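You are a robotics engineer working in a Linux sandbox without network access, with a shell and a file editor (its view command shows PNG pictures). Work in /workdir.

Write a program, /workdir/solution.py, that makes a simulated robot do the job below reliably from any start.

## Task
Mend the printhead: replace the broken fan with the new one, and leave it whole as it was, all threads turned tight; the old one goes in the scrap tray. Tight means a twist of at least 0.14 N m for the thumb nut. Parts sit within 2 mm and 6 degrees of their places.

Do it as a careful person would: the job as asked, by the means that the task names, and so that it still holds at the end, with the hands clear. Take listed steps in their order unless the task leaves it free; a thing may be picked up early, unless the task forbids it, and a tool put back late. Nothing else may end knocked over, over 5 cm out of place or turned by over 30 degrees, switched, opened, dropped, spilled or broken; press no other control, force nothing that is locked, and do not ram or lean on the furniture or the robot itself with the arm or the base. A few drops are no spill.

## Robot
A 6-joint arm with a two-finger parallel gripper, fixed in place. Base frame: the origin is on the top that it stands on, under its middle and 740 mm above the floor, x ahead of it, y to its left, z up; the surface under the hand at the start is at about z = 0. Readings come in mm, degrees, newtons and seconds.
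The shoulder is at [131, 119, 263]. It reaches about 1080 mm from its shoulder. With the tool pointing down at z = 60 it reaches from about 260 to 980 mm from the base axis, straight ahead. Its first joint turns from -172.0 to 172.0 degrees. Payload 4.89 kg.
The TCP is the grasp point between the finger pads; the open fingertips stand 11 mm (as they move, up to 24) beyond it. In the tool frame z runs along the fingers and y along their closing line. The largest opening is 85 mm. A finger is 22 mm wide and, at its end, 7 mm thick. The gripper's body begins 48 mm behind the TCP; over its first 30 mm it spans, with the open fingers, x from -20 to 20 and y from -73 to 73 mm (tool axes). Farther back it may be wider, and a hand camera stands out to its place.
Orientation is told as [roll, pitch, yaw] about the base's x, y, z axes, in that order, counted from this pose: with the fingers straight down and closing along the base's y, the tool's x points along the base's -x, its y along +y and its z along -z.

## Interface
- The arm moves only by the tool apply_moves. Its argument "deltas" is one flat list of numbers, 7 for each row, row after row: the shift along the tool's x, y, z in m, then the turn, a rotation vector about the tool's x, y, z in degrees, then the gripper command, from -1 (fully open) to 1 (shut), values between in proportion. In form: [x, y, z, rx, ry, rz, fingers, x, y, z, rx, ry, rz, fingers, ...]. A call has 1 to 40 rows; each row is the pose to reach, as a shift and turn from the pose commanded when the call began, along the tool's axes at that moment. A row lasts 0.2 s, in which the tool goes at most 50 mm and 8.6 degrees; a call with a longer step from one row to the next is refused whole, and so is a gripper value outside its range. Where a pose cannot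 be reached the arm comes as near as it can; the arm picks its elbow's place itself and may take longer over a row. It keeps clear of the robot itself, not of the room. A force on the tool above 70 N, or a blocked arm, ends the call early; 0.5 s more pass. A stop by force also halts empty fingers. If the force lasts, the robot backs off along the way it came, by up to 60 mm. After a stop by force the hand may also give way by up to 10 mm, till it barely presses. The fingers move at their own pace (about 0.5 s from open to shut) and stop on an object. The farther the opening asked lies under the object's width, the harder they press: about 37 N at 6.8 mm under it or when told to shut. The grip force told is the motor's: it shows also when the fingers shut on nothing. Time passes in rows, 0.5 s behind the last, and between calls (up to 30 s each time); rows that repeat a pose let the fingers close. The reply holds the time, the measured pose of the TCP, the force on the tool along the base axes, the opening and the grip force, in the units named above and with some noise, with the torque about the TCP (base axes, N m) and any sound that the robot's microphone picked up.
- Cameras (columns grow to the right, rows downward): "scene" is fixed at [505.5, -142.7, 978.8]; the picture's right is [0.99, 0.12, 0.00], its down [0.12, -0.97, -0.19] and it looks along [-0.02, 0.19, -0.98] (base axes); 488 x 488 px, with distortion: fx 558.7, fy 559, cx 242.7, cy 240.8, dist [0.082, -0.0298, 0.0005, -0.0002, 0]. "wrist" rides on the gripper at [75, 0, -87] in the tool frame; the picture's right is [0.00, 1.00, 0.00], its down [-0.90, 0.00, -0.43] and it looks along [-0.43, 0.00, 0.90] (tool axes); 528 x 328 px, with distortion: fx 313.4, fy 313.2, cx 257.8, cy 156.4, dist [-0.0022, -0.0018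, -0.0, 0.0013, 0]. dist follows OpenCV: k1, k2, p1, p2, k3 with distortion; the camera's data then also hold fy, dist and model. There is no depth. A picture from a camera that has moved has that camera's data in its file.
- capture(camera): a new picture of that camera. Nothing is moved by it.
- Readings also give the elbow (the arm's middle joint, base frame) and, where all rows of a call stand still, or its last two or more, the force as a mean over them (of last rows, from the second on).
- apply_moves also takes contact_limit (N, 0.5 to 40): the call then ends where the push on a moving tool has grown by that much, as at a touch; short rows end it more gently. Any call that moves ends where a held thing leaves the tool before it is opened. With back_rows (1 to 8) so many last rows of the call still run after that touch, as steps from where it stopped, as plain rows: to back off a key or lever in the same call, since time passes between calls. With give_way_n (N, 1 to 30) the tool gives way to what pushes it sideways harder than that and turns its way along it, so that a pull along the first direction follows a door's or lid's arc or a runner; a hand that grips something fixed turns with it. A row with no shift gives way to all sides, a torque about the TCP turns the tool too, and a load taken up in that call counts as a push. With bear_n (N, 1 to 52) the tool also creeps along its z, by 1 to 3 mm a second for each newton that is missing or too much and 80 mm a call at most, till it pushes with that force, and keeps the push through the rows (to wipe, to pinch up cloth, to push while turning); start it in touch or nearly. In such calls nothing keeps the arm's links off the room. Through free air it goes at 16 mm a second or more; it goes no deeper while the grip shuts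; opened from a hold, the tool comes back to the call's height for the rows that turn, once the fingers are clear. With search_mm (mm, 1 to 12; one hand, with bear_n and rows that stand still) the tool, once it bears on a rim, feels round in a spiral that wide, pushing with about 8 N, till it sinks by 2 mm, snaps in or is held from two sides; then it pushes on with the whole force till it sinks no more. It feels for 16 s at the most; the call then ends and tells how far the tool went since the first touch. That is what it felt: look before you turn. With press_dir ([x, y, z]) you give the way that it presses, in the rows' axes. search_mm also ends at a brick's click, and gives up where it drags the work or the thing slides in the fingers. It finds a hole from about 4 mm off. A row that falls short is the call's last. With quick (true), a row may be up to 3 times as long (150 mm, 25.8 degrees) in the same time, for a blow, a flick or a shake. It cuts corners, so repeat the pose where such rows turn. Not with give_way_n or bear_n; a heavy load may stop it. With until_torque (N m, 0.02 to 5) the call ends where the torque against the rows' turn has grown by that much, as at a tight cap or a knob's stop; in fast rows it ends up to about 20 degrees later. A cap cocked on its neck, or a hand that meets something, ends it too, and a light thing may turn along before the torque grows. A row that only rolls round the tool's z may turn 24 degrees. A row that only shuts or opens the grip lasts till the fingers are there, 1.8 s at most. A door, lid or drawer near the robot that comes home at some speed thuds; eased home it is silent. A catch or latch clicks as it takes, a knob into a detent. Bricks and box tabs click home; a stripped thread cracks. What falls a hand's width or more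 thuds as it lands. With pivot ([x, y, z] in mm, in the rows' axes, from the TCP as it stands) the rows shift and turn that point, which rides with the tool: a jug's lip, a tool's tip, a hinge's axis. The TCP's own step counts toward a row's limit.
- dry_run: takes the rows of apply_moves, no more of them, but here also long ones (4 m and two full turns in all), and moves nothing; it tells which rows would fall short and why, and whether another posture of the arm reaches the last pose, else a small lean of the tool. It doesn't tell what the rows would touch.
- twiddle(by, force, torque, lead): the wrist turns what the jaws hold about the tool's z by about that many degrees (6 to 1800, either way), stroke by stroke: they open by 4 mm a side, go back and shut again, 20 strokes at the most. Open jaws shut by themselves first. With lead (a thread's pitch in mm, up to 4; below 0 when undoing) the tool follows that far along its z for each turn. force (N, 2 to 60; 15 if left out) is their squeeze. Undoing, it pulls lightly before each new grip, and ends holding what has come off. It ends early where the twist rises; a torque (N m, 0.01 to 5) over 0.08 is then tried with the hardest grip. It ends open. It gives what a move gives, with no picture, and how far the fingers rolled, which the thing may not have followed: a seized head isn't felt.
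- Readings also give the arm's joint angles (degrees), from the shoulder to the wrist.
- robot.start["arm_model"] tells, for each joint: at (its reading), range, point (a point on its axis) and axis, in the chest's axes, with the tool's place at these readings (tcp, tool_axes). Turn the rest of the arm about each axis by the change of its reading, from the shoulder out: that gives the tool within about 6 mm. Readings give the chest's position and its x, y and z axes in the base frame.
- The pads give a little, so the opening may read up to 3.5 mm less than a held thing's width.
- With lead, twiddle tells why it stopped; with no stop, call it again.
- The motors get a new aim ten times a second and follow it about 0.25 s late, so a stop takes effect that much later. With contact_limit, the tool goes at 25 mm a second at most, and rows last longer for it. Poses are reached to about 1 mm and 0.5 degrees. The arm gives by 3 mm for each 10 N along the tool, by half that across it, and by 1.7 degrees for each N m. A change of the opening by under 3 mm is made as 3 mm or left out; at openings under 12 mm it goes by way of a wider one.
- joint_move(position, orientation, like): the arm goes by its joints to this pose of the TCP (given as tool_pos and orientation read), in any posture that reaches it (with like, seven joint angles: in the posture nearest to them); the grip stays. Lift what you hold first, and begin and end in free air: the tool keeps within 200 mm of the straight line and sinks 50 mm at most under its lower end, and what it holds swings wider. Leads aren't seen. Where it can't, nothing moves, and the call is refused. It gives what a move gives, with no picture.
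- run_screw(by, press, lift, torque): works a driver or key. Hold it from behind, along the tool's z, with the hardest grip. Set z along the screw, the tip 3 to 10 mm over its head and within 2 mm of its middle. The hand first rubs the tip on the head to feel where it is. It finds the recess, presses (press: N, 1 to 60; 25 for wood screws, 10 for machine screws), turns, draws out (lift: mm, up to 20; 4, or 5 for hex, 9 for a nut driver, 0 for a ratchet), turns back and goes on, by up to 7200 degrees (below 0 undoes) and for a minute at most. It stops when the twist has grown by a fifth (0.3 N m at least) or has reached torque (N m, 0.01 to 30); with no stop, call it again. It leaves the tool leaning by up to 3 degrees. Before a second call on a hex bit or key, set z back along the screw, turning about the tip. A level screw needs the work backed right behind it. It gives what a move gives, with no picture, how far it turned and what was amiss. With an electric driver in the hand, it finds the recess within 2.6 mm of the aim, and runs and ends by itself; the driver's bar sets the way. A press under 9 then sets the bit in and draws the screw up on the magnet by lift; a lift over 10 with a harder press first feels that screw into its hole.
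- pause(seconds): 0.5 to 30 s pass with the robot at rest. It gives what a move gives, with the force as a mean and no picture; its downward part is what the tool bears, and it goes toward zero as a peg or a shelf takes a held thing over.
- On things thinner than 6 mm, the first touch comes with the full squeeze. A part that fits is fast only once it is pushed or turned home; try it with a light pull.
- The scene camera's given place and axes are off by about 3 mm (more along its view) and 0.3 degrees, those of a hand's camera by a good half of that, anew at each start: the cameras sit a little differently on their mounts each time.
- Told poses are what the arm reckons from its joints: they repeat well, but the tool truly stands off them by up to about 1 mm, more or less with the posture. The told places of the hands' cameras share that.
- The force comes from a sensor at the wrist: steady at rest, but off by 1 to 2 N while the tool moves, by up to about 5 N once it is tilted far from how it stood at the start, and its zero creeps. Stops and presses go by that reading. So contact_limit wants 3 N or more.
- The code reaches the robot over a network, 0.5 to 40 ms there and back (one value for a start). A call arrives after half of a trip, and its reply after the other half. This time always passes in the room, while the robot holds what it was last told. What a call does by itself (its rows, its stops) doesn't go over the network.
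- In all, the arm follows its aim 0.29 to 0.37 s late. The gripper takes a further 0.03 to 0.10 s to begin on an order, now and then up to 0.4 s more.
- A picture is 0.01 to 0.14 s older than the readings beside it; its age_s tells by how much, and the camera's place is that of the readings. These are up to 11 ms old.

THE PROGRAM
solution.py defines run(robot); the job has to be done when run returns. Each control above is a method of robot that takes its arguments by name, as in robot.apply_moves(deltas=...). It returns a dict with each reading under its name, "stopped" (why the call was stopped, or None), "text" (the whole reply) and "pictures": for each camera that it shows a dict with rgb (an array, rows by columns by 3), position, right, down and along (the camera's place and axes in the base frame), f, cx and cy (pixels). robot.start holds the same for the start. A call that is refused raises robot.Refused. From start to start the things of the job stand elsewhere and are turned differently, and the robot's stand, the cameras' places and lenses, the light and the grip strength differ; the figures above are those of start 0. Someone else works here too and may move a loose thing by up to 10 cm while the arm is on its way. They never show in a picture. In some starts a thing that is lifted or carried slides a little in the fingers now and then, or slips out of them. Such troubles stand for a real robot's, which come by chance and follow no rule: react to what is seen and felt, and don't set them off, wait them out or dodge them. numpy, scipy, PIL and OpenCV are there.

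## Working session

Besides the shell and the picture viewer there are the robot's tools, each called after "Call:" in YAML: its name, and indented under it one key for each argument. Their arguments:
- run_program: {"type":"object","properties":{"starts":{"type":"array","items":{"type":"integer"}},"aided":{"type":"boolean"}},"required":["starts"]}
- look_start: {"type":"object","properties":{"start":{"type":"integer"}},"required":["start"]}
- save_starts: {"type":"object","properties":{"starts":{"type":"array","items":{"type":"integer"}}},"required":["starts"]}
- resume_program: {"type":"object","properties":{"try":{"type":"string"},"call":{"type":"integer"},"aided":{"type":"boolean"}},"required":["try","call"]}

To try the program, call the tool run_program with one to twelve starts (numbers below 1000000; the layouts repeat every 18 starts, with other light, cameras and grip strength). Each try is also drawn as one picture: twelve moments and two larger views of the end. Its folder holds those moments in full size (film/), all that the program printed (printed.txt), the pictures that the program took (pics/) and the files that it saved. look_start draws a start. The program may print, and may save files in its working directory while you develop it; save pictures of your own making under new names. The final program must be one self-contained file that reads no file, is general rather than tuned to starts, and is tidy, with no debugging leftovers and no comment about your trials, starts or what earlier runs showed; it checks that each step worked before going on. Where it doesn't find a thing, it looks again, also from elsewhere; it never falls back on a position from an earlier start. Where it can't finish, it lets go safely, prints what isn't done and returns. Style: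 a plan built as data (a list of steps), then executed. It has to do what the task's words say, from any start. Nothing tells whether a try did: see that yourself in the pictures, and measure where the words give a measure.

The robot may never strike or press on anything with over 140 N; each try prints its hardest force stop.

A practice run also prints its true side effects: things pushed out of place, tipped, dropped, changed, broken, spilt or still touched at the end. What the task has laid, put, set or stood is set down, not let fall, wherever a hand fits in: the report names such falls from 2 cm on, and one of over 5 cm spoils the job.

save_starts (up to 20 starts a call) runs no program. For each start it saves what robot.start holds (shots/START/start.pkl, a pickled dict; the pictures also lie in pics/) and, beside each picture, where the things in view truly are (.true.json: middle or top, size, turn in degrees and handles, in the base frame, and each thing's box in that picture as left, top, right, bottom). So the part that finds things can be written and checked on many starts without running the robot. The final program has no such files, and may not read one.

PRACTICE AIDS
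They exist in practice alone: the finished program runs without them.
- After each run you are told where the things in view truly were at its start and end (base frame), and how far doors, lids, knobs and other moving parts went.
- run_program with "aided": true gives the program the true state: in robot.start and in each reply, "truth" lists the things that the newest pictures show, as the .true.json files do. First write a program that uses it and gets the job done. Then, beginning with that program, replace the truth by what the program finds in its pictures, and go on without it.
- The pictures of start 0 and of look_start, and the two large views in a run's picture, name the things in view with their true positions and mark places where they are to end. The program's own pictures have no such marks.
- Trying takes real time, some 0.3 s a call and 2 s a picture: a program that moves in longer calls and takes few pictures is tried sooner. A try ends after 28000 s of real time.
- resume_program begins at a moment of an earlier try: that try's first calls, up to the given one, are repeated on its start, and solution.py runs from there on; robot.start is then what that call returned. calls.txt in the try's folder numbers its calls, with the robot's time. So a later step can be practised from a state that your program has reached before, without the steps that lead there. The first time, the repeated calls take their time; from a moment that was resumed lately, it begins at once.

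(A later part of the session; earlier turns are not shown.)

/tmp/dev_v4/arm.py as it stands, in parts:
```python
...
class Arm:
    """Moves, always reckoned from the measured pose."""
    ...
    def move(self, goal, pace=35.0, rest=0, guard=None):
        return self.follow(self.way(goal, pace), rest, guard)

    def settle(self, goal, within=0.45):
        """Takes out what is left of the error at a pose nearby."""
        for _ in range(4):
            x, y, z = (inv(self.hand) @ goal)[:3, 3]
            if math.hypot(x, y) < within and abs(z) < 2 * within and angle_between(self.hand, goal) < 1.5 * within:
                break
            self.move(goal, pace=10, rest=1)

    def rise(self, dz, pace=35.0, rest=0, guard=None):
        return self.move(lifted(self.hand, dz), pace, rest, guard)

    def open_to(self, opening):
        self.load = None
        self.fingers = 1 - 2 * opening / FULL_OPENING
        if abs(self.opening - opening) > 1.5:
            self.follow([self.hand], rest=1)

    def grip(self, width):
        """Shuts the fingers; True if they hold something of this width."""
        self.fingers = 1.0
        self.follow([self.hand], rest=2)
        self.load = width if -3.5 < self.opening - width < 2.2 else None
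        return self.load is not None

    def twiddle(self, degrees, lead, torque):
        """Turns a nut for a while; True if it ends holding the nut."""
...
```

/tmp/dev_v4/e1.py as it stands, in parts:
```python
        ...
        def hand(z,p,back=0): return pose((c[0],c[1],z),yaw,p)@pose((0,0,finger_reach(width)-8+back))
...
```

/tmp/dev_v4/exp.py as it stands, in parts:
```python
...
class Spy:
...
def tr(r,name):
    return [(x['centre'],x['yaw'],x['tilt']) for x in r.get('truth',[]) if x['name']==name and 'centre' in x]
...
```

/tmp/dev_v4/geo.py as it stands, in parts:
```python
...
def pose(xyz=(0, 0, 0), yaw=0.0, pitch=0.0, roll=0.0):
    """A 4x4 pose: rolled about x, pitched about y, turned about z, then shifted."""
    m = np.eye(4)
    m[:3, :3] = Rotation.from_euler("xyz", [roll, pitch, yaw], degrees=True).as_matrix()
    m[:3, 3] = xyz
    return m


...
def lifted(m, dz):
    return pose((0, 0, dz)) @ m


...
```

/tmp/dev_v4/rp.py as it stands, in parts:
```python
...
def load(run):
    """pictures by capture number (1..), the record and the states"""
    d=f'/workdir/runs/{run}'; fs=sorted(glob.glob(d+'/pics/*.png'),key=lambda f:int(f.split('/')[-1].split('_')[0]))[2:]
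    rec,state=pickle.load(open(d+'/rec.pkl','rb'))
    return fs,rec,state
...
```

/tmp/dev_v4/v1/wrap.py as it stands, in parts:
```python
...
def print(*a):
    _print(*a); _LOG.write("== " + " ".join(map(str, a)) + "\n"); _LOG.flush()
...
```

Call:
run_program:
  starts: [70,71,72,73,74,75,76,77,78,79]
  aided: true

```text
start 70: the program ran to its end; ended at 1267 s after 619 calls; force stops 0; side effects: none; picture: runs/036_start70/film.png
truly, at the start (base frame, mm): new fan middle [442.0, 214.0, 8.0], turned 61.0 degrees; fan duct middle [520.0, 80.0, 68.0], turned 0.0 degrees; fan guard middle [510.0, 80.0, 79.0], turned 0.0 degrees; thumb nut middle [530.0, 100.0, 91.0], turned 0.0 degrees; thumb nut middle [490.0, 60.0, 91.0], turned 0.0 degrees; broken fan middle [510.0, 80.0, 54.0], turned 0.0 degrees; scrap tray top [770.0, 85.0, 4.0], turned 0.0 degrees; leaflet middle [603.0, 389.0, 133.0], turned 0.0 degrees; scrap tray middle [770.0, 85.0, 15.0], turned 0.0 degrees
truly, at the end (base frame, mm): new fan middle [510.0, 80.0, 53.0], turned 90.0 degrees; fan duct middle [520.0, 80.0, 68.0], turned 0.0 degrees; fan guard middle [510.0, 80.0, 79.0], turned 0.0 degrees; thumb nut middle [530.0, 100.0, 91.0], turned 31.0 degrees; thumb nut middle [490.0, 60.0, 91.0], turned 25.0 degrees; broken fan middle [771.0, 85.0, 12.0], turned 1.0 degrees; scrap tray top [770.0, 85.0, 4.0], turned 0.0 degrees; scrap tray middle [770.0, 85.0, 15.0], turned 0.0 degrees; leaflet middle [603.0, 389.0, 133.0], turned 0.0 degrees
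done: inspect the printhead

start 71: the program ran to its end; ended at 1270 s after 703 calls; force stops 0; side effects: none; picture: runs/036_start71/film.png
truly, at the start (base frame, mm): new fan middle [96.0, -481.0, 8.0], turned 154.0 degrees; fan duct middle [180.0, -419.0, 68.0], turned -90.0 degrees; fan guard middle [180.0, -410.0, 79.0], turned -90.0 degrees; thumb nut middle [200.0, -430.0, 91.0], turned -90.0 degrees; thumb nut middle [160.0, -390.0, 91.0], turned -90.0 degrees; broken fan middle [180.0, -410.0, 54.0], turned -90.0 degrees; scrap tray top [274.0, -517.0, 4.0], turned 30.0 degrees; leaflet middle [495.0, -481.0, 133.0], turned -92.0 degrees; scrap tray middle [274.0, -517.0, 15.0], turned 30.0 degrees
truly, at the end (base frame, mm): new fan middle [180.0, -410.0, 53.0], turned -180.0 degrees; fan duct middle [180.0, -420.0, 68.0], turned -90.0 degrees; fan guard middle [180.0, -410.0, 79.0], turned -90.0 degrees; thumb nut middle [200.0, -430.0, 91.0], turned 22.0 degrees; thumb nut middle [160.0, -390.0, 91.0], turned -77.0 degrees; broken fan middle [274.0, -517.0, 12.0], turned -149.0 degrees; scrap tray top [274.0, -517.0, 4.0], turned 30.0 degrees; scrap tray middle [274.0, -517.0, 15.0], turned 30.0 degrees; leaflet middle [495.0, -481.0, 133.0], turned -92.0 degrees
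done: inspect the printhead

start 72: the program ran to its end; ended at 2003 s after 846 calls; force stops 0; side effects: head nut1 on the floor; picture: runs/036_start72/film.png
truly, at the start (base frame, mm): new fan middle [582.0, 179.0, 8.0], turned -107.0 degrees; fan duct middle [470.0, 130.0, 68.0], turned 0.0 degrees; fan guard middle [460.0, 130.0, 79.0], turned 0.0 degrees; thumb nut middle [480.0, 150.0, 91.0], turned 0.0 degrees; thumb nut middle [440.0, 110.0, 91.0], turned 0.0 degrees; broken fan middle [460.0, 130.0, 54.0], turned 0.0 degrees; scrap tray top [644.0, 32.0, 4.0], turned 138.0 degrees; leaflet middle [385.0, 369.0, 133.0], turned 9.0 degrees; scrap tray middle [644.0, 32.0, 15.0], turned 138.0 degrees
truly, at the end (base frame, mm): new fan middle [582.0, 179.0, 8.0], turned -107.0 degrees; fan duct middle [470.0, 130.0, 68.0], turned 0.0 degrees; fan guard middle [460.0, 130.0, 80.0], turned 0.0 degrees; broken fan middle [460.0, 130.0, 54.0], turned 0.0 degrees; scrap tray top [644.0, 32.0, 4.0], turned 138.0 degrees; scrap tray middle [644.0, 32.0, 15.0], turned 138.0 degrees
undo the second nut: nut 2 does not come off
lay the second nut aside: the fingers did not get hold of the nut 2
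lay the second nut aside: the nut 2 is nowhere to be seen
Not done: lay the second nut aside; take the guard off; take the duct off; put the broken fan in the scrap tra

start 73: the program ran to its end; ended at 1129 s after 482 calls; force stops 0; side effects: none; picture: runs/036_start73/film.png
truly, at the start (base frame, mm): new fan middle [373.0, 279.0, 8.0], turned -33.0 degrees; fan duct middle [420.0, 130.0, 68.0], turned 0.0 degrees; fan guard middle [410.0, 130.0, 79.0], turned 0.0 degrees; thumb nut middle [430.0, 150.0, 91.0], turned 0.0 degrees; thumb nut middle [390.0, 110.0, 91.0], turned 0.0 degrees; broken fan middle [410.0, 130.0, 54.0], turned 0.0 degrees; scrap tray top [632.0, 158.0, 4.0], turned 70.0 degrees; leaflet middle [482.0, 446.0, 133.0], turned 5.0 degrees; scrap tray middle [632.0, 158.0, 15.0], turned 70.0 degrees
truly, at the end (base frame, mm): new fan middle [410.0, 130.0, 53.0], turned -180.0 degrees; fan duct middle [420.0, 130.0, 68.0], turned 0.0 degrees; fan guard middle [410.0, 130.0, 79.0], turned 0.0 degrees; thumb nut middle [430.0, 150.0, 91.0], turned 53.0 degrees; thumb nut middle [390.0, 110.0, 91.0], turned 33.0 degrees; broken fan middle [610.0, 154.0, 12.0], turned 62.0 degrees; scrap tray top [632.0, 158.0, 4.0], turned 70.0 degrees; scrap tray middle [632.0, 158.0, 15.0], turned 70.0 degrees; leaflet middle [482.0, 446.0, 133.0], turned 5.0 degrees
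screw the first nut on: the nut 1 is not where it was
done: inspect the printhead

start 74: the program ran to its end; ended at 1335 s after 855 calls; force stops 0; side effects: none; picture: runs/036_start74/film.png
truly, at the start (base frame, mm): new fan middle [64.0, -517.0, 8.0], turned -40.0 degrees; fan duct middle [180.0, -470.0, 68.0], turned -90.0 degrees; fan guard middle [180.0, -460.0, 79.0], turned -90.0 degrees; thumb nut middle [200.0, -480.0, 91.0], turned -90.0 degrees; thumb nut middle [160.0, -440.0, 91.0], turned -90.0 degrees; broken fan middle [180.0, -460.0, 54.0], turned -90.0 degrees; scrap tray top [166.0, -688.0, 4.0], turned -6.0 degrees; scrap tray middle [166.0, -688.0, 15.0], turned -6.0 degrees
truly, at the end (base frame, mm): new fan middle [180.0, -460.0, 53.0], turned 0.0 degrees; fan duct middle [180.0, -470.0, 68.0], turned -90.0 degrees; fan guard middle [180.0, -460.0, 79.0], turned -90.0 degrees; thumb nut middle [200.0, -480.0, 91.0], turned 173.0 degrees; thumb nut middle [160.0, -440.0, 91.0], turned -50.0 degrees; broken fan middle [167.0, -690.0, 12.0], turned -6.0 degrees; scrap tray top [166.0, -688.0, 4.0], turned -6.0 degrees; leaflet middle [413.0, -479.0, 133.0], turned -99.0 degrees; scrap tray middle [166.0, -688.0, 15.0], turned -6.0 degrees
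done: inspect the printhead

start 75: the program ran to its end; ended at 1393 s after 665 calls; force stops 0; side effects: none; picture: runs/036_start75/film.png
truly, at the start (base frame, mm): new fan middle [303.0, 674.0, 8.0], turned -111.0 degrees; fan duct middle [180.0, 780.0, 68.0], turned -90.0 degrees; fan guard middle [180.0, 790.0, 79.0], turned -90.0 degrees; thumb nut middle [200.0, 770.0, 91.0], turned -90.0 degrees; thumb nut middle [160.0, 810.0, 91.0], turned -90.0 degrees; broken fan middle [180.0, 790.0, 54.0], turned -90.0 degrees; scrap tray top [108.0, 581.0, 4.0], turned 18.0 degrees; thing middle [505.0, 330.0, 83.0], turned 90.0 degrees
truly, at the end (base frame, mm): new fan middle [180.0, 790.0, 53.0], turned -90.0 degrees; fan duct middle [180.0, 780.0, 68.0], turned -90.0 degrees; fan guard middle [180.0, 790.0, 79.0], turned -90.0 degrees; thumb nut middle [200.0, 770.0, 91.0], turned -67.0 degrees; thumb nut middle [160.0, 810.0, 91.0], turned 159.0 degrees; broken fan middle [107.0, 580.0, 12.0], turned -163.0 degrees; scrap tray top [108.0, 581.0, 4.0], turned 18.0 degrees; scrap tray middle [108.0, 581.0, 15.0], turned 18.0 degrees; leaflet middle [501.0, 841.0, 133.0], turned -80.0 degrees
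take the guard off: the fingers did not get hold of the guard
fit the guard: the guard is not where it was
done: inspect the printhead

start 76: the program ran to its end; ended at 1016 s after 410 calls; force stops 0; side effects: none; picture: runs/036_start76/film.png
truly, at the start (base frame, mm): new fan middle [641.0, 158.0, 8.0], turned -104.0 degrees; fan duct middle [520.0, 80.0, 68.0], turned 0.0 degrees; fan guard middle [510.0, 80.0, 79.0], turned 0.0 degrees; thumb nut middle [530.0, 100.0, 91.0], turned 0.0 degrees; thumb nut middle [490.0, 60.0, 91.0], turned 0.0 degrees; broken fan middle [510.0, 80.0, 54.0], turned 0.0 degrees; scrap tray top [722.0, 31.0, 4.0], turned 171.0 degrees; leaflet middle [500.0, 333.0, 133.0], turned -1.0 degrees; scrap tray middle [722.0, 31.0, 15.0], turned 171.0 degrees
truly, at the end (base frame, mm): new fan middle [510.0, 80.0, 53.0], turned -90.0 degrees; fan duct middle [519.0, 80.0, 68.0], turned 0.0 degrees; fan guard middle [510.0, 80.0, 79.0], turned 0.0 degrees; thumb nut middle [530.0, 100.0, 91.0], turned 8.0 degrees; thumb nut middle [490.0, 60.0, 91.0], turned 31.0 degrees; broken fan middle [723.0, 31.0, 12.0], turned -9.0 degrees; scrap tray top [722.0, 31.0, 4.0], turned 171.0 degrees; leaflet middle [500.0, 333.0, 133.0], turned -1.0 degrees; scrap tray middle [722.0, 31.0, 15.0], turned 171.0 degrees
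done: inspect the printhead

start 77: the program ran to its end; ended at 1138 s after 556 calls; force stops 0; side effects: none; picture: runs/036_start77/film.png
truly, at the start (base frame, mm): new fan middle [165.0, -540.0, 8.0], turned -83.0 degrees; fan duct middle [180.0, -419.0, 68.0], turned -90.0 degrees; fan guard middle [180.0, -410.0, 79.0], turned -90.0 degrees; thumb nut middle [200.0, -430.0, 91.0], turned -90.0 degrees; thumb nut middle [160.0, -390.0, 91.0], turned -90.0 degrees; broken fan middle [180.0, -410.0, 54.0], turned -90.0 degrees; scrap tray top [185.0, -670.0, 4.0], turned -90.0 degrees; leaflet middle [479.0, -449.0, 133.0], turned -84.0 degrees; scrap tray middle [185.0, -670.0, 15.0], turned -90.0 degrees; thing middle [505.0, -870.0, 83.0], turned 90.0 degrees
truly, at the end (base frame, mm): new fan middle [180.0, -410.0, 53.0], turned -90.0 degrees; fan duct middle [180.0, -420.0, 68.0], turned -90.0 degrees; fan guard middle [180.0, -410.0, 79.0], turned -90.0 degrees; thumb nut middle [200.0, -430.0, 91.0], turned -79.0 degrees; thumb nut middle [160.0, -390.0, 91.0], turned -79.0 degrees; broken fan middle [185.0, -671.0, 12.0], turned -90.0 degrees; scrap tray top [185.0, -670.0, 4.0], turned -90.0 degrees; leaflet middle [479.0, -449.0, 133.0], turned -84.0 degrees; scrap tray middle [185.0, -670.0, 15.0], turned -90.0 degrees
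done: inspect the printhead

start 78: the program ran to its end; ended at 1349 s after 725 calls; force stops 0; side effects: none; picture: runs/036_start78/film.png
truly, at the start (base frame, mm): new fan middle [467.0, -314.0, 8.0], turned 53.0 degrees; fan duct middle [353.0, -311.0, 68.0], turned -45.0 degrees; fan guard middle [346.0, -304.0, 79.0], turned -45.0 degrees; thumb nut middle [375.0, -304.0, 91.0], turned -45.0 degrees; thumb nut middle [318.0, -304.0, 91.0], turned -45.0 degrees; broken fan middle [346.0, -304.0, 54.0], turned -45.0 degrees; scrap tray top [433.0, -455.0, 4.0], turned 69.0 degrees; leaflet middle [603.0, -144.0, 133.0], turned -37.0 degrees; thing middle [244.0, 215.0, 83.0], turned 135.0 degrees
truly, at the end (base frame, mm): new fan middle [347.0, -304.0, 53.0], turned 45.0 degrees; fan duct middle [353.0, -311.0, 68.0], turned -45.0 degrees; fan guard middle [346.0, -304.0, 79.0], turned -45.0 degrees; thumb nut middle [375.0, -304.0, 91.0], turned -16.0 degrees; thumb nut middle [318.0, -304.0, 91.0], turned 120.0 degrees; broken fan middle [433.0, -456.0, 12.0], turned -111.0 degrees; scrap tray top [433.0, -455.0, 4.0], turned 69.0 degrees; scrap tray middle [433.0, -455.0, 15.0], turned 69.0 degrees; leaflet middle [603.0, -144.0, 133.0], turned -37.0 degrees
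screw the second nut on: the nut 2 is not where it was
done: inspect the printhead

start 79: the program ran to its end; ended at 1122 s after 467 calls; force stops 0; side effects: none; picture: runs/036_start79/film.png
truly, at the start (base frame, mm): new fan middle [546.0, -333.0, 8.0], turned 45.0 degrees; fan duct middle [495.0, -240.0, 68.0], turned -45.0 degrees; fan guard middle [488.0, -233.0, 79.0], turned -45.0 degrees; thumb nut middle [516.0, -233.0, 91.0], turned -45.0 degrees; thumb nut middle [460.0, -233.0, 91.0], turned -45.0 degrees; broken fan middle [488.0, -233.0, 54.0], turned -45.0 degrees; scrap tray top [675.0, -414.0, 4.0], turned -45.0 degrees; leaflet middle [714.0, -145.0, 133.0], turned -49.0 degrees; scrap tray middle [675.0, -414.0, 15.0], turned -45.0 degrees
truly, at the end (base frame, mm): new fan middle [488.0, -233.0, 53.0], turned 45.0 degrees; fan duct middle [495.0, -240.0, 68.0], turned -45.0 degrees; fan guard middle [488.0, -233.0, 79.0], turned -45.0 degrees; thumb nut middle [516.0, -233.0, 91.0], turned 47.0 degrees; thumb nut middle [460.0, -233.0, 91.0], turned -15.0 degrees; broken fan middle [675.0, -414.0, 12.0], turned -45.0 degrees; scrap tray top [675.0, -414.0, 4.0], turned -45.0 degrees; leaflet middle [714.0, -145.0, 133.0], turned -49.0 degrees; scrap tray middle [675.0, -414.0, 15.0], turned -45.0 degrees
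done: inspect the printhead
```

```bash
cd /workdir; awk '/done: lay the first nut aside/{p=1} p' runs/036_start72/trace.txt | grep -v "dry\|capture" | cut -c1-270 | head -75
```

```text
== done: lay the first nut aside
130 apply [2] t271.8 [521.1, 220.5, 67.8] [0.0, 0.5, 36.8] F[0.2, 0.3, -0.9] Tz-0.04 w38.4 f0.0 j7 -26.3  
132 apply [22] t277.0 [440.7, 110.3, 137.6] [0.1, 0.3, -78.8] F[0.4, 0.9, -0.4] Tz-0.02 w38.4 f0.0 j7 75.0  
   # nut on stud (-20, -20) [440.32 109.51  91.18] yaw -0.0 tilt 0.6 merit 0.83 TRUE [([521.0, 220.0, 8.0], 28.0, 0), ([440.0, 110.0, 91.0], 0.0, 0)]
134 apply [7, 8] t279.1 [440.2, 109.4, 112.4] [0.1, -0.2, -78.8] F[0.5, 0.2, 0.3] Tz0.01 w38.4 f0.1 j7 75.1  
135 apply [2] t280.4 [440.2, 109.4, 112.4] [0.1, -0.2, -78.8] F[0.5, 0.4, 0.2] Tz0.01 w28.5 f0.3 j7 75.1  
136 twidd [-1800, -0.8, 15, 0.5] t346.2 [439.7, 109.7, 114.9] [-1.0, -0.2, 150.5] F[-0.2, 0.0, -0.4] Tz0.0 w32.3 f0.1 j7 -154.9 {'fingers rolled': -950.0, 'strokes': 6} 
   # nut on stud (-20, -20) [440.6  109.57  93.71] yaw 0.0 tilt 0.6 merit 0.91 TRUE [([521.0, 220.0, 8.0], 28.0, 0), ([440.0, 110.0, 93.0], -131.0, 0)]
138 apply [21, 8] t351.2 [440.4, 109.7, 114.6] [-0.3, -0.1, -15.5] F[-0.3, 0.4, -0.3] Tz-0.02 w32.3 f0.2 j7 12.0  
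139 apply [8, 8] t353.4 [440.5, 109.7, 114.4] [-0.3, -0.1, -78.7] F[-0.3, 0.5, -0.1] Tz-0.01 w32.3 f0.0 j7 75.2  
140 apply [2] t354.5 [440.5, 109.7, 114.4] [-0.3, -0.1, -78.7] F[0.0, 0.2, -0.4] Tz0.0 w29.6 f0.0 j7 75.2  
141 twidd [-1800, -0.8, 15, 0.5] t419.4 [440.0, 110.2, 116.2] [0.3, 0.2, 151.1] F[-0.1, 0.1, -0.3] Tz-0.01 w32.3 f0.1 j7 -154.5 {'fingers rolled': -950.0, 'strokes': 6} 
   # nut on stud (-20, -20) [440.39 109.7   95.77] yaw -0.1 tilt 0.6 merit 0.92 TRUE [([521.0, 220.0, 8.0], 28.0, 0), ([440.0, 110.0, 96.0], 97.0, 0)]
143 apply [21, 8] t424.4 [439.9, 109.7, 116.5] [0.2, 0.1, -15.3] F[0.2, 0.2, -0.2] Tz-0.01 w32.3 f0.0 j7 11.4  
144 apply [8, 8] t426.6 [441.1, 110.0, 116.0] [-0.1, -0.1, -78.6] F[-0.2, 0.3, -0.1] Tz0.01 w32.3 f0.1 j7 75.0  
145 apply [2] t427.7 [439.9, 109.8, 117.2] [-0.1, -0.1, -78.5] F[0.0, 0.4, -0.3] Tz-0.01 w32.3 f0.1 j7 74.9  
146 apply [2] t428.8 [439.9, 109.8, 117.2] [-0.1, -0.1, -78.5] F[0.0, 0.1, -0.2] Tz0.0 w28.5 f0.1 j7 74.9  
147 twidd [-1800, -0.8, 15, 0.5] t451.9 [440.3, 110.2, 122.7] [-0.2, -0.3, 151.2] F[0.2, -0.3, -1.0] Tz-0.01 w22.1 f44.1 j7 -155.0 {'fingers rolled': -410.0, 'strokes': 3} it has come off its thread and is still held
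   # held nut 2 [441.18 109.65 101.82] yaw 151.2 tilt 0.4 merit 0.98 [ -1.15   0.13 -20.87   0.01   0.    -0.  ] TRUE [([521.0, 220.0, 8.0], 28.0, 0), ([440.0, 110.0, 101.0], 146.0, 0)]
149 apply [4, 8] t453.5 [439.9, 110.0, 132.7] [-0.2, -0.3, 151.2] F[0.0, 0.4, -1.1] Tz-0.04 w22.1 f43.6 j7 -155.0  
   # spot [441.15  40.58  28.18] 1.77
156 INJECT drop of nut 2 at [439.8, 104.5, 125.2]
156 apply [17] t456.0 [439.8, 104.5, 125.2] [-0.2, -0.3, 143.7] F[0.0, 1.1, 0.0] Tz0.0 w30.7 f0.4 j7 -148.5  a held thing left the tool
== undo the second nut: the part slipped out of the fingers
157 apply [2] t457.2 [439.7, 104.5, 125.2] [-0.2, -0.3, 143.7] F[0.0, 0.5, 0.0] Tz-0.01 w37.6 f0.1 j7 -148.5  
159 apply [23] t462.6 [440.9, 108.0, 135.0] [-0.2, -0.1, -22.9] F[0.0, 0.0, -0.5] Tz0.0 w37.6 f0.0 j7 19.1  
160 apply [10] t465.2 [440.3, 109.7, 137.8] [-0.1, 0.2, -78.7] F[0.3, 0.4, -0.5] Tz-0.03 w37.6 f0.0 j7 74.9  
   # nut on stud (-20, -20) [440.53 109.54  96.22] yaw 0.1 tilt 0.6 merit 0.89 TRUE [([521.0, 220.0, 8.0], 28.0, 0), ([440.0, 110.0, 96.0], 143.0, 0)]
162 apply [6, 8] t467.2 [440.4, 109.8, 117.7] [-0.1, 0.2, -78.7] F[0.1, 0.4, 0.7] Tz0.01 w37.6 f0.0 j7 74.9  
163 apply [2] t468.5 [440.4, 109.9, 117.7] [0.0, -0.3, -78.7] F[0.0, 0.4, 0.4] Tz0.0 w28.8 f0.1 j7 75.2  
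164 twidd [-1800, -0.8, 15, 0.5] t513.3 [440.3, 110.3, 117.8] [0.2, -0.6, 53.5] F[-0.1, 0.4, -0.3] Tz-0.01 w32.8 f0.0 j7 -57.5 {'fingers rolled': -272.0, 'strokes': 5} it turns too hard, or the strokes slip, at about 0.43 N m
   # nut on stud (-20, -20) [440.61 109.59  96.29] yaw -0.0 tilt 0.2 merit 0.86 TRUE [([521.0, 220.0, 8.0], 28.0, 0), ([440.0, 110.0, 96.0], 145.0, 0)]
166 apply [17, 8] t517.5 [440.6, 109.5, 117.4] [-0.2, -0.2, -78.7] F[0.0, 0.2, -0.3] Tz0.0 w32.8 f0.0 j7 75.1  
167 apply [2] t518.5 [440.6, 109.6, 117.4] [-0.2, -0.2, -78.6] F[0.1, 0.3, -0.2] Tz0.0 w28.8 f0.1 j7 75.1  
168 twidd [-1800, -0.8, 15, 0.5] t563.1 [440.0, 110.1, 118.1] [-0.3, -0.3, 53.0] F[0.1, 0.2, -0.3] Tz-0.03 w32.8 f0.0 j7 -56.7 {'fingers rolled': -272.0, 'strokes': 5} it turns too hard, or the strokes slip, at about 0.42 N m
   # nut on stud (-20, -20) [440.51 109.68  96.58] yaw -0.1 tilt 0.5 merit 0.83 TRUE [([521.0, 220.0, 8.0], 28.0, 0), ([440.0, 110.0, 96.0], 145.0, 0)]
170 apply [17, 8] t567.2 [440.1, 109.8, 117.6] [0.0, -0.4, -78.6] F[0.0, 0.3, -0.4] Tz-0.02 w32.8 f0.0 j7 75.2  
171 apply [2] t568.3 [440.1, 109.8, 117.6] [0.1, -0.4, -78.6] F[0.1, 0.4, -0.2] Tz-0.01 w28.8 f0.0 j7 75.2  
172 twidd [-1800, -0.8, 15, 0.5] t612.7 [439.7, 109.7, 118.1] [0.1, 0.5, 53.1] F[-0.2, 0.0, -0.3] Tz-0.02 w32.8 f0.1 j7 -56.6 {'fingers rolled': -272.0, 'strokes': 5} it turns too hard, or the strokes slip, at about 0.43 N m
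   # nut on stud (-20, -20) [440.63 109.66  96.26] yaw 0.1 tilt 0.6 merit 0.88 TRUE [([521.0, 220.0, 8.0], 28.0, 0), ([440.0, 110.0, 96.0], 145.0, 0)]
174 apply [17, 8] t616.9 [440.5, 109.8, 117.9] [0.1, 0.1, -78.7] F[-0.1, 0.0, -0.6] Tz-0.01 w32.8 f0.0 j7 75.0  
175 apply [2] t618.0 [440.5, 109.8, 117.8] [0.0, 0.1, -78.7] F[-0.1, 0.2, -0.2] Tz-0.02 w28.8 f0.0 j7 75.0  
176 twidd [-1800, -0.8, 15, 0.5] t662.4 [440.2, 110.1, 118.4] [0.3, -0.3, 52.5] F[0.1, 0.2, 0.0] Tz-0.01 w32.8 f0.1 j7 -56.4 {'fingers rolled': -272.0, 'strokes': 5} it turns too hard, or the strokes slip, at about 0.41 N m
   # nut on stud (-20, -20) [440.69 109.71  96.44] yaw -0.0 tilt 1.1 merit 0.87 TRUE [([521.0, 220.0, 8.0], 28.0, 0), ([440.0, 110.0, 96.0], 145.0, 0)]
178 apply [17, 8] t666.6 [440.3, 109.3, 118.0] [0.0, 0.0, -78.5] F[-0.1, 0.3, -0.5] Tz-0.02 w32.8 f0.0 j7 74.7  
179 apply [2] t667.7 [440.3, 109.3, 118.0] [0.0, 0.0, -78.4] F[-0.1, 0.5, -0.3] Tz-0.02 w28.8 f0.1 j7 74.6  
180 twidd [-1800, -0.8, 15, 0.5] t713.0 [439.9, 109.7, 118.4] [0.2, 0.0, 53.4] F[-0.2, 0.2, -0.1] Tz-0.02 w32.8 f0.1 j7 -57.2 {'fingers rolled': -272.0, 'strokes': 5} it turns too hard, or the strokes slip, at about 0.43 N m
   # nut on stud (-20, -20) [440.65 109.45  96.84] yaw -0.1 tilt 0.9 merit 0.83 TRUE [([521.0, 220.0, 8.0], 28.0, 0), ([440.0, 110.0, 96.0], 145.0, 0)]
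182 apply [17, 8] t717.2 [440.0, 109.7, 118.1] [0.1, 0.0, -78.5] F[-0.1, 0.5, -0.5] Tz-0.02 w32.8 f0.0 j7 74.9  
183 apply [2] t718.3 [440.0, 109.7, 118.0] [0.1, 0.0, -78.5] F[0.2, 0.5, -0.3] Tz-0.02 w28.8 f0.1 j7 74.8  
184 twidd [-1800, -0.8, 15, 0.5] t762.7 [440.1, 109.9, 118.6] [0.2, -0.1, 52.8] F[0.0, 0.0, -0.4] Tz-0.02 w32.8 f0.0 j7 -56.6 {'fingers rolled': -272.0, 'strokes': 5} it turns too hard, or the strokes slip, at about 0.43 N m
   # nut on stud (-20, -20) [440.62 109.66  96.41] yaw -0.0 tilt 1.0 merit 0.84 TRUE [([521.0, 220.0, 8.0], 28.0, 0), ([440.0, 110.0, 96.0], 145.0, 0)]
186 apply [17, 8] t766.9 [439.9, 109.9, 117.3] [0.1, -0.1, -78.4] F[0.4, 0.1, -0.2] Tz0.0 w32.8 f0.0 j7 74.8  
187 apply [2] t768.0 [440.5, 108.9, 117.2] [0.1, -0.1, -78.5] F[0.4, 0.4, -0.5] Tz-0.01 w32.8 f0.1 j7 74.7  
188 apply [2] t769.1 [441.0, 110.0, 117.0] [-0.3, 0.3, -78.9] F[0.2, 0.1, -0.6] Tz-0.02 w32.8 f0.1 j7 75.1  
189 apply [2] t770.1 [440.3, 109.8, 117.9] [0.3, -0.2, -78.9] F[0.3, 0.1, -0.5] Tz-0.02 w32.8 f0.0 j7 75.3  
190 apply [2] t771.2 [440.3, 109.8, 117.8] [0.3, -0.2, -78.9] F[0.3, -0.1, -0.6] Tz-0.01 w28.8 f0.1 j7 75.3  
191 twidd [-1800, -0.8, 15, 0.5] t815.6 [440.1, 109.9, 117.8] [0.2, 0.0, 53.2] F[0.4, -0.2, -0.5] Tz-0.01 w32.8 f0.0 j7 -57.0 {'fingers rolled': -272.0, 'strokes': 5} it turns too hard, or the strokes slip, at about 0.41 N m
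   # nut on stud (-20, -20) [440.57 109.52  96.33] yaw 0.1 tilt 0.6 merit 0.88 TRUE [([521.0, 220.0, 8.0], 28.0, 0), ([440.0, 110.0, 96.0], 145.0, 0)]
193 apply [17, 8] t819.8 [440.4, 109.3, 117.4] [0.0, 0.0, -78.6] F[0.7, 0.3, -0.6] Tz-0.03 w32.8 f0.1 j7 74.8  
194 apply [2] t820.9 [440.4, 109.3, 117.4] [0.0, 0.0, -78.6] F[0.6, 0.3, -0.5] Tz-0.03 w28.8 f0.0 j7 74.8  
195 twidd [-1800, -0.8, 15, 0.5] t864.2 [440.2, 110.0, 117.5] [0.2, -0.4, 53.1] F[0.4, 0.4, -0.6] Tz-0.01 w32.8 f0.1 j7 -57.1 {'fingers rolled': -272.0, 'strokes': 5} it turns too hard, or the strokes slip, at about 0.42 N m
   # nut on stud (-20, -20) [440.41 109.68  96.22] yaw 0.1 tilt 0.9 merit 0.87 TRUE [([521.0, 220.0, 8.0], 28.0, 0), ([440.0, 110.0, 96.0], 145.0, 0)]
== undo the second nut: nut 2 does not come off
197 apply [2] t865.6 [440.2, 110.0, 117.5] [0.2, -0.4, 53.1] F[0.2, 0.3, -0.5] Tz-0.01 w37.6 f0.1 j7 -57.1  
199 apply [22] t870.7 [439.9, 109.3, 139.0] [0.1, -0.1, -78.3] F[0.3, 0.3, -0.6] Tz-0.02 w37.6 f0.0 j7 74.6  
   # nut on stud (-20, -20) [440.31 109.42  95.72] yaw -0.0 tilt 0.2 merit 0.88 TRUE [([521.0, 220.0, 8.0], 28.0, 0), ([440.0, 110.0, 96.0], 145.0, 0)]
201 apply [6, 8] t872.7 [441.0, 109.5, 116.9] [0.1, -0.1, -78.8] F[0.2, 0.4, -0.1] Tz0.0 w37.6 f0.0 j7 75.2  
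202 apply [2] t874.0 [441.0, 109.5, 116.8] [0.1, -0.1, -78.8] F[0.6, 0.3, -0.1] Tz0.0 w28.8 f0.0 j7 75.2  
203 twidd [-1800, -0.8, 15, 0.5] t955.0 [439.8, 109.7, 117.6] [0.1, 0.7, 52.3] F[-0.1, -0.2, -0.5] Tz-0.02 w32.8 f0.0 j7 -55.7 {'fingers rolled': -452.0, 'strokes': 9} it turns too hard, or the strokes slip, at about 0.41 N m
   # nut on stud (-20, -20) [440.7  109.68  95.97] yaw 0.1 tilt 0.4 merit 0.84 TRUE [([521.0, 220.0, 8.0], 28.0, 0), ([440.0, 110.0, 96.0], 145.0, 0)]
205 apply [17, 8] t959.1 [440.6, 109.4, 117.3] [0.1, 0.0, -78.5] F[0.0, 0.0, -0.7] Tz-0.01 w32.8 f0.1 j7 74.8  
206 apply [2] t960.2 [440.6, 109.4, 117.3] [0.1, 0.0, -78.5] F[0.0, -0.2, -0.5] Tz-0.01 w28.8 f0.0 j7 74.8  
207 twidd [-1800, -0.8, 15, 0.5] t1004.6 [439.8, 109.8, 117.6] [0.2, 0.0, 53.5] F[0.2, 0.2, -0.6] Tz-0.02 w32.8 f0.1 j7 -57.3 {'fingers rolled': -273.0, 'strokes': 5} it turns too hard, or the strokes slip, at about 0.42 N m
   # nut on stud (-20, -20) [440.64 109.74  96.2 ] yaw 0.2 tilt 0.4 merit 0.83 TRUE [([521.0, 220.0, 8.0], 28.0, 0), ([440.0, 110.0, 96.0], 145.0, 0)]
```

```bash
cd /workdir; awk '/done: lay the first nut aside/{p=1} p' runs/036_start72/trace.txt | grep -v "dry\|capture" | cut -c1-270 | sed -n '76,400p' | grep -v "apply \[\(2\|17, 8\)\]" | head -50; python3 - <<'EOF'
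import pickle
rec,st=pickle.load(open('/workdir/runs/036_start72/rec.pkl','rb'))
for k in (146,163): print(rec[k][2]['text'][:900]); print()
EOF
```

```text
211 twidd [-1800, -0.8, 15, 0.5] t1054.3 [440.0, 110.0, 117.8] [0.1, 0.0, 52.7] F[0.1, 0.4, -0.8] Tz-0.03 w32.8 f0.0 j7 -56.4 {'fingers rolled': -272.0, 'strokes': 5} it turns too hard, or the strokes slip, at about 0.41 N m
   # nut on stud (-20, -20) [440.55 109.76  96.09] yaw 0.1 tilt 0.8 merit 0.87 TRUE [([521.0, 220.0, 8.0], 28.0, 0), ([440.0, 110.0, 96.0], 145.0, 0)]
215 twidd [-1800, -0.8, 15, 0.5] t1103.8 [440.3, 110.2, 117.7] [0.2, -0.3, 53.0] F[0.0, 0.1, -0.5] Tz-0.03 w32.8 f0.0 j7 -56.8 {'fingers rolled': -272.0, 'strokes': 5} it turns too hard, or the strokes slip, at about 0.43 N m
   # nut on stud (-20, -20) [440.6  109.67  95.89] yaw -0.1 tilt 0.8 merit 0.82 TRUE [([521.0, 220.0, 8.0], 28.0, 0), ([440.0, 110.0, 96.0], 145.0, 0)]
223 twidd [-1800, -0.8, 15, 0.5] t1156.5 [440.4, 110.7, 116.5] [-0.1, -0.1, 52.8] F[-0.2, 0.5, -1.0] Tz-0.02 w32.8 f0.0 j7 -56.3 {'fingers rolled': -272.0, 'strokes': 5} it turns too hard, or the strokes slip, at about 0.41 N m
   # nut on stud (-20, -20) [440.67 109.72  96.46] yaw 0.1 tilt 0.7 merit 0.86 TRUE [([521.0, 220.0, 8.0], 28.0, 0), ([440.0, 110.0, 96.0], 145.0, 0)]
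227 twidd [-1800, -0.8, 15, 0.5] t1206.2 [439.9, 109.9, 117.8] [0.2, 0.0, 52.9] F[0.0, 0.1, -0.7] Tz-0.02 w32.8 f0.1 j7 -56.7 {'fingers rolled': -272.0, 'strokes': 5} it turns too hard, or the strokes slip, at about 0.43 N m
   # nut on stud (-20, -20) [440.68 109.61  96.39] yaw -0.0 tilt 1.0 merit 0.86 TRUE [([521.0, 220.0, 8.0], 28.0, 0), ([440.0, 110.0, 96.0], 145.0, 0)]
231 twidd [-1800, -0.8, 15, 0.5] t1254.6 [439.9, 110.0, 117.5] [0.1, 0.1, 53.3] F[-0.1, 0.2, -0.9] Tz-0.02 w32.8 f0.0 j7 -57.0 {'fingers rolled': -272.0, 'strokes': 5} it turns too hard, or the strokes slip, at about 0.43 N m
   # nut on stud (-20, -20) [440.79 109.54  96.54] yaw -0.1 tilt 0.7 merit 0.84 TRUE [([521.0, 220.0, 8.0], 28.0, 0), ([440.0, 110.0, 96.0], 145.0, 0)]
237 twidd [-1800, -0.8, 15, 0.5] t1304.9 [440.1, 110.2, 116.7] [-0.2, 0.1, 52.4] F[-0.4, -0.1, -0.6] Tz-0.03 w32.8 f0.0 j7 -55.9 {'fingers rolled': -272.0, 'strokes': 5} it turns too hard, or the strokes slip, at about 0.41 N m
   # nut on stud (-20, -20) [440.69 109.45  96.35] yaw -0.0 tilt 0.2 merit 0.86 TRUE [([521.0, 220.0, 8.0], 28.0, 0), ([440.0, 110.0, 96.0], 145.0, 0)]
== undo the second nut: nut 2 does not come off
241 apply [22] t1311.4 [440.2, 109.6, 138.8] [-0.1, 0.1, -78.2] F[-0.3, 0.1, -1.0] Tz-0.01 w37.6 f0.1 j7 74.5  
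   # nut on stud (-20, -20) [440.57 109.63  96.16] yaw -0.1 tilt 0.5 merit 0.91 TRUE [([521.0, 220.0, 8.0], 28.0, 0), ([440.0, 110.0, 96.0], 145.0, 0)]
243 apply [6, 8] t1313.4 [440.7, 109.8, 117.2] [-0.1, -0.4, -78.7] F[-0.1, 0.0, 0.0] Tz0.0 w37.6 f0.1 j7 75.3  
245 twidd [-1800, -0.8, 15, 0.5] t1339.0 [439.8, 109.8, 122.7] [0.3, 0.3, 151.1] F[-0.2, 0.1, -0.9] Tz-0.03 w22.1 f44.2 j7 -154.5 {'fingers rolled': -410.0, 'strokes': 3} it has come off its thread and is still held
   # held nut 2 [440.71 109.37 101.89] yaw 151.1 tilt 0.3 merit 0.98 [ -0.9   -0.18 -20.81  -0.06  -0.04  -0.  ] TRUE [([521.0, 220.0, 8.0], 28.0, 0), ([440.0, 110.0, 101.0], -35.0, 1)]
247 apply [4, 8] t1340.5 [439.5, 109.8, 132.5] [0.3, 0.4, 151.1] F[0.0, 0.2, -1.3] Tz-0.03 w22.1 f43.7 j7 -154.5  
   # spot [361.41 149.81  28.12] 2.50
254 INJECT drop of nut 2 at [410.8, 124.2, 121.6]
254 apply [24] t1343.7 [410.8, 124.2, 121.6] [0.2, 0.5, 96.1] F[0.3, 0.0, -0.4] Tz0.0 w30.4 f0.0 j7 -97.4  a held thing left the tool
== undo the second nut: the part slipped out of the fingers
257 apply [23] t1350.3 [439.1, 110.6, 134.2] [0.2, 0.3, -71.0] F[-0.7, 0.5, -0.8] Tz-0.01 w38.4 f0.1 j7 67.2 {'heard': 'thud, thud'} 
258 apply [4] t1351.7 [440.6, 110.1, 138.2] [-0.2, -0.1, -78.4] F[-0.3, 0.2, -1.2] Tz-0.04 w38.4 f0.0 j7 74.9  
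   # nut on stud (-20, -20) [440.96 109.88  92.92] yaw -0.2 tilt 0.3 merit 0.02 TRUE [([521.0, 220.0, 8.0], 28.0, 0), ([2694.0, -505.0, -729.0], -25.0, 90)]
== done: undo the second nut
263 apply [11] t1356.3 [410.9, 122.6, 230.1] [0.2, 0.1, -121.8] F[-0.2, 0.1, -1.1] Tz-0.02 w85.1 f0.0 j7 119.9  
267 apply [21] t1361.4 [411.4, 122.7, 230.0] [0.1, 0.3, -1.9] F[-0.4, 0.2, -1.1] Tz-0.03 w85.1 f0.0 j7 0.0  
271 apply [21] t1366.5 [411.1, 123.8, 229.7] [0.0, 0.0, 118.2] F[-0.3, 0.1, -0.7] Tz0.0 w85.1 f0.0 j7 -119.9  
275 apply [17] t1370.9 [592.0, 400.3, 303.3] [-0.1, 0.1, 145.5] F[-0.3, -0.3, -0.8] Tz-0.04 w85.1 f0.1 j7 -120.1  
279 apply [21] t1376.0 [593.3, 399.9, 302.6] [-0.2, 0.0, 25.4] F[-0.4, -0.1, -0.9] Tz-0.01 w85.1 f0.0 j7 -0.1  
283 apply [21] t1381.1 [593.3, 400.0, 303.3] [0.0, 0.0, -94.7] F[-0.6, 0.0, -0.9] Tz-0.03 w85.1 f0.0 j7 120.0  
   # identify nut 2 [545.   355.74  10.74] yaw 91.3 tilt 89.0 merit 0.09 TRUE [([521.0, 220.0, 8.0], 28.0, 0), ([3255.0, -767.0, -729.0], -26.0, 90)]
287 apply [17] t1387.2 [410.8, 123.2, 338.7] [-0.1, 0.0, -136.8] F[0.0, 0.5, -0.9] Tz-0.03 w85.1 f0.0 j7 134.9  
291 apply [17] t1391.5 [411.1, 122.8, 340.3] [0.0, 0.1, -46.8] F[0.0, 0.1, -1.1] Tz-0.04 w85.1 f0.1 j7 44.9  
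295 apply [17] t1395.8 [411.1, 122.9, 340.2] [0.1, 0.0, 43.2] F[-0.5, 0.4, -0.9] Tz-0.01 w85.1 f0.1 j7 -45.1  
299 apply [17] t1400.1 [411.2, 122.9, 339.2] [0.2, 0.0, 133.6] F[-0.3, 0.4, -0.8] Tz-0.02 w85.1 f0.1 j7 -135.4  
303 apply [13] t1403.7 [513.1, 322.2, 296.0] [-0.1, 0.1, 141.5] F[-0.6, -0.1, -0.8] Tz-0.02 w85.1 f0.0 j7 -120.0  
307 apply [21] t1408.8 [513.0, 322.0, 303.0] [0.0, -0.2, 21.3] F[-0.3, 0.7, -0.9] Tz-0.01 w85.1 f0.1 j7 0.2  
311 apply [20] t1413.7 [512.1, 321.7, 251.0] [-0.2, -0.2, -98.1] F[-0.1, 0.2, -0.6] Tz-0.03 w85.1 f0.0 j7 119.7  
   # identify nut 2 [536.9  343.66  72.66] yaw -87.5 tilt 57.5 merit 0.53 TRUE [([521.0, 220.0, 8.0], 28.0, 0), ([3255.0, -767.0, -729.0], -26.0, 90)]
315 apply [14] t1419.2 [659.6, 128.7, 339.2] [0.0, 0.4, -120.2] F[-0.6, 0.6, -0.9] Tz-0.03 w85.1 f0.1 j7 119.6  
319 apply [21] t1424.3 [660.8, 129.9, 339.8] [-0.1, 0.2, -0.8] F[-0.4, 0.3, -0.5] Tz-0.02 w85.1 f0.0 j7 0.4  
323 apply [21] t1429.4 [660.2, 129.7, 339.7] [0.0, 0.2, 119.9] F[-0.4, 0.0, -0.4] Tz-0.04 w85.1 f0.1 j7 -120.2  
328 apply [14] t1433.2 [481.5, 322.0, 303.1] [-0.2, 0.1, 142.5] F[-0.1, 0.1, -0.4] Tz-0.01 w85.1 f0.1 j7 -119.8  
332 apply [20] t1438.1 [480.8, 322.8, 303.1] [-0.1, 0.0, 23.3] F[-0.2, 0.2, -0.4] Tz-0.02 w85.1 f0.0 j7 -0.4  
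336 apply [21] t1443.2 [480.0, 322.1, 256.9] [-0.3, 0.3, -97.1] F[-0.5, 0.0, -0.2] Tz-0.03 w85.1 f0.0 j7 119.8  
   # identify nut 2 [499.33 316.97  34.46] yaw -86.7 tilt 54.7 merit 0.51 TRUE [([521.0, 220.0, 8.0], 28.0, 0)]
   # grasp nut 2 [  0.    0.   23.3   0.    0.  180. ] 22 1.43 46.03 TRUE [([521.0, 220.0, 8.0], 28.0, 0)]
t: 451.9
tool_pos: [440.3, 110.2, 122.7]
orientation: [-0.2, -0.3, 151.2]
ft_force: [0.2, -0.3, -1.0]
wrist_torque: [0.05, 0.02, -0.01]
grip_width: 22.1
finger_force: 44.1
joint angles: [-3.9, 6.3, 0.0, 138.5, 144.6, 89.7, -155.0]
elbow: [107.0, 3.9, 685.0]
chest position: [0.1, -0.0, 263.0]
chest axes: [[1.0, 0.0, 0.0], [0.0, 1.0, 0.0], [0.0, 0.0, 1.0]]
fingers rolled: -410.0
strokes: 3
stopped: it has come off its thread and is still held

t: 513.3
tool_pos: [440.3, 110.3, 117.8]
orientation: [0.2, -0.6, 53.5]
ft_force: [-0.1, 0.4, -0.3]
mean force: [0.0, 0.36, -0.22]
wrist_torque: [-0.04, -0.02, -0.01]
grip_width: 32.8
finger_force: 0.0
joint angles: [-4.0, 7.1, 0.0, 139.0, 146.2, 89.4, -57.5]
elbow: [112.9, 3.0, 684.9]
chest position: [0.1, -0.0, 263.0]
chest axes: [[1.0, 0.0, 0.0], [0.0, 1.0, 0.0], [0.0, 0.0, 1.0]]
fingers rolled: -272.0
strokes: 5
stopped: it turns too hard, or the strokes slip, at about 0.43 N m
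```

```bash
cd /workdir; sed -n '154,170p' runs/036_start72/calls.txt | cut -c1-160; cat dev/exp.py | head -30; cat dev/build.py
```

```text
154 454.3 s dry_run
155 454.3 s dry_run
156 456.0 s apply_moves
157 457.2 s apply_moves
158 457.3 s dry_run
159 462.6 s apply_moves
160 465.2 s apply_moves
161 465.3 s capture
162 467.2 s apply_moves
163 468.5 s apply_moves
164 513.3 s twiddle
165 513.3 s capture
166 517.5 s apply_moves
167 518.5 s apply_moves
168 563.1 s twiddle
169 563.1 s capture
170 567.2 s apply_moves
import sys,re
# build an experiment: geo+arm + given body
parts=[open('/workdir/dev/geo.py').read(), open('/workdir/dev/arm.py').read().split('#--\n',1)[1]]
parts.append('''
import pickle
np.set_printoptions(precision=1, suppress=True, linewidth=200)
LOG=[]
class Spy:
    def __init__(s,r):
        s.r=r; s.Refused=r.Refused; s.start=dict(r.start); s.last=r.start
        if "tool_pos" not in s.start: s.start.update(r.pause(seconds=.5))
        s.start.setdefault("arm_model",{"point":[[60,0,0]]}); s.start.setdefault("chest position",[0,0,263])
    def __getattr__(s,n):
        def c(**k):
            r=getattr(s.r,n)(**k)
            if n!="capture": s.last=r
            if "out of reach" in r["text"] or r.get("heard") or "left the" in (r.get("stopped") or ""): print("   !!",[l for l in r["text"].split("\\n") if "reach" in l or "heard" in l or "left" in l])
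            return r
        return c
def snap(robot,tag,cam="wrist"):
    r=robot.capture(camera=cam); r["reading"]={k:v for k,v in robot.last.items() if k!="pictures"}
    LOG.append((tag,r)); pickle.dump(LOG,open("log.pkl","wb")); return r
def tr(r,name):
    return [(x['centre'],x['yaw'],x['tilt']) for x in r.get('truth',[]) if x['name']==name and 'centre' in x]
''')
parts.append(open(sys.argv[1]).read())
open('/workdir/solution.py','w').write('\n'.join(parts))
import sys,re
parts=[open('/workdir/dev/geo.py').read()]
for n in ('shapes','find','arm','bench','grasp','job'):
    parts.append(open(f'/workdir/dev/{n}.py').read().split('#--\n',1)[1])
s='\n\n'.join(parts)
if 'final' in sys.argv:
    s=re.sub(r'^ *note\(.*\)\n','',s,flags=re.M)
else:
    s+=open('/workdir/dev/wrap.py').read()
if 'stop' in sys.argv: s=s.replace('_STOP = False','_STOP = True')
for a in sys.argv:
    if a.startswith('stress='): s=s.replace('_STRESS = 0','_STRESS = '+a[7:])
    if a.startswith('drop='): s=s.replace('_DROP = 0','_DROP = '+a[5:])
open('/workdir/solution.py','w').write(s)
compile(s,'solution.py','exec'); print(len(s.splitlines()),'lines')
```

```bash
cd /workdir; cat > /tmp/e3.py <<'EOF'
def run(robot):
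    robot=Spy(robot); arm=Arm(robot)
    def show(tag):
        r=robot.capture(camera="wrist"); print(tag,arm.at,arm.force,arm.opening,robot.last["wrist_torque"],arm.stopped[:60],tr(r,"thumb nut"))
    show("start")
    home=arm.hand
    arm.twiddle(-400,0.8,0.5); show("twiddle")
    arm.open_to(29); arm.move(home,pace=4); arm.settle(home)
    print(arm.grip(22)); show("gripped")
    for k in range(3):
        ok=arm.rise(3,pace=1,guard=8); show(f"pull {ok}")
        if not ok: break
    if not ok:
        ok=arm.move(lifted(arm.hand@pose(yaw=40),0.5),pace=1); show("turned while pulling")
        ok=arm.rise(6,pace=1,guard=8); show(f"pull {ok}")
EOF
python3 dev/exp.py /tmp/e3.py
```

```text
(no output)
```

Call:
resume_program:
  try: "036_start72"
  call: 163
  aided: true

```text
start 72: the program crashed; ended at 468 s after 0 calls; force stops 0; side effects: none; picture: runs/037_start72/film.png
truly, at the start (base frame, mm): new fan middle [582.0, 179.0, 8.0], turned -107.0 degrees; fan duct middle [470.0, 130.0, 68.0], turned 0.0 degrees; fan guard middle [460.0, 130.0, 79.0], turned 0.0 degrees; thumb nut middle [480.0, 150.0, 91.0], turned 0.0 degrees; thumb nut middle [440.0, 110.0, 91.0], turned 0.0 degrees; broken fan middle [460.0, 130.0, 54.0], turned 0.0 degrees; scrap tray top [644.0, 32.0, 4.0], turned 138.0 degrees; leaflet middle [385.0, 369.0, 133.0], turned 9.0 degrees; scrap tray middle [644.0, 32.0, 15.0], turned 138.0 degrees
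truly, at the end (base frame, mm): new fan middle [582.0, 179.0, 8.0], turned -107.0 degrees; fan duct middle [470.0, 130.0, 68.0], turned 0.0 degrees; fan guard middle [460.0, 130.0, 80.0], turned 0.0 degrees; thumb nut middle [521.0, 220.0, 8.0], turned 28.0 degrees; thumb nut middle [440.0, 110.0, 96.0], turned 143.0 degrees; broken fan middle [460.0, 130.0, 54.0], turned 0.0 degrees; scrap tray top [644.0, 32.0, 4.0], turned 138.0 degrees; scrap tray middle [644.0, 32.0, 15.0], turned 138.0 degrees; leaflet middle [385.0, 369.0, 133.0], turned 9.0 degrees
Traceback (most recent call last):
  File "solution.py", line 388, in run
    robot=Spy(robot); arm=Arm(robot)
                          ~~~^^^^^^^
  File "solution.py", line 245, in __init__
    self.eye = apply(inv(self.hand), robot.start["pictures"]["wrist"]["position"])
                                     ~~~~~~~~~~~~~~~~~~~~~~~^^^^^^^^^
KeyError: 'wrist'
```

```bash
cd /workdir; sed -i 's|        s.start.setdefault("arm_model"|        s.start["pictures"]=r.capture(camera="wrist")["pictures"]\n        s.start.setdefault("arm_model"|' dev/exp.py; python3 dev/exp.py /tmp/e3.py
```

```text
(no output)
```

Call:
resume_program:
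  try: "036_start72"
  call: 163
  aided: true

```text
start 72: the program ran to its end; ended at 524 s after 14 calls; force stops 0; side effects: head nut1 is still touched; picture: runs/038_start72/film.png
truly, at the start (base frame, mm): new fan middle [582.0, 179.0, 8.0], turned -107.0 degrees; fan duct middle [470.0, 130.0, 68.0], turned 0.0 degrees; fan guard middle [460.0, 130.0, 79.0], turned 0.0 degrees; thumb nut middle [480.0, 150.0, 91.0], turned 0.0 degrees; thumb nut middle [440.0, 110.0, 91.0], turned 0.0 degrees; broken fan middle [460.0, 130.0, 54.0], turned 0.0 degrees; scrap tray top [644.0, 32.0, 4.0], turned 138.0 degrees; leaflet middle [385.0, 369.0, 133.0], turned 9.0 degrees; scrap tray middle [644.0, 32.0, 15.0], turned 138.0 degrees
truly, at the end (base frame, mm): new fan middle [582.0, 179.0, 8.0], turned -107.0 degrees; fan duct middle [470.0, 130.0, 68.0], turned 0.0 degrees; fan guard middle [460.0, 130.0, 80.0], turned 0.0 degrees; thumb nut middle [521.0, 220.0, 8.0], turned 28.0 degrees; thumb nut middle [440.0, 110.0, 105.0], turned 145.0 degrees; broken fan middle [460.0, 130.0, 54.0], turned 0.0 degrees; scrap tray top [644.0, 32.0, 4.0], turned 138.0 degrees; scrap tray middle [644.0, 32.0, 15.0], turned 138.0 degrees; leaflet middle [385.0, 369.0, 133.0], turned 9.0 degrees
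start [440.3 110.  117.7] [0.  0.4 0.4] 28.8 [-0.06, -0.01, 0.0]  [([521.0, 220.0, 8.0], 28.0, 0), ([440.0, 110.0, 96.0], 143.0, 0)]
twiddle [439.8 109.9 117.9] [ 0.4  0.2 -0.2] 32.8 [-0.04, 0.04, -0.01] it turns too hard, or the strokes slip, at about 0.41 N m [([521.0, 220.0, 8.0], 28.0, 0), ([440.0, 110.0, 96.0], 145.0, 0)]
True
gripped [440.1 110.2 118.1] [-2.3 -0.4 -0.3] 22.1 [-0.06, 0.06, -0.01]  [([521.0, 220.0, 8.0], 28.0, 0), ([440.0, 110.0, 96.0], 145.0, 0)]
pull True [440.7 110.2 121. ] [ 0.   0.5 -0.9] 22.1 [-0.09, 0.0, -0.03]  [([521.0, 220.0, 8.0], 28.0, 0), ([441.0, 110.0, 99.0], 145.0, 0)]
pull True [440.7 109.9 123.7] [ 0.1  0.6 -0.7] 22.1 [-0.09, 0.01, -0.02]  [([521.0, 220.0, 8.0], 28.0, 0), ([441.0, 110.0, 102.0], 145.0, 0)]
pull True [440.2 110.1 126.9] [ 0.1  0.2 -1.2] 22.1 [-0.03, 0.02, -0.04]  [([521.0, 220.0, 8.0], 28.0, 0), ([440.0, 110.0, 105.0], 145.0, 0)]
```

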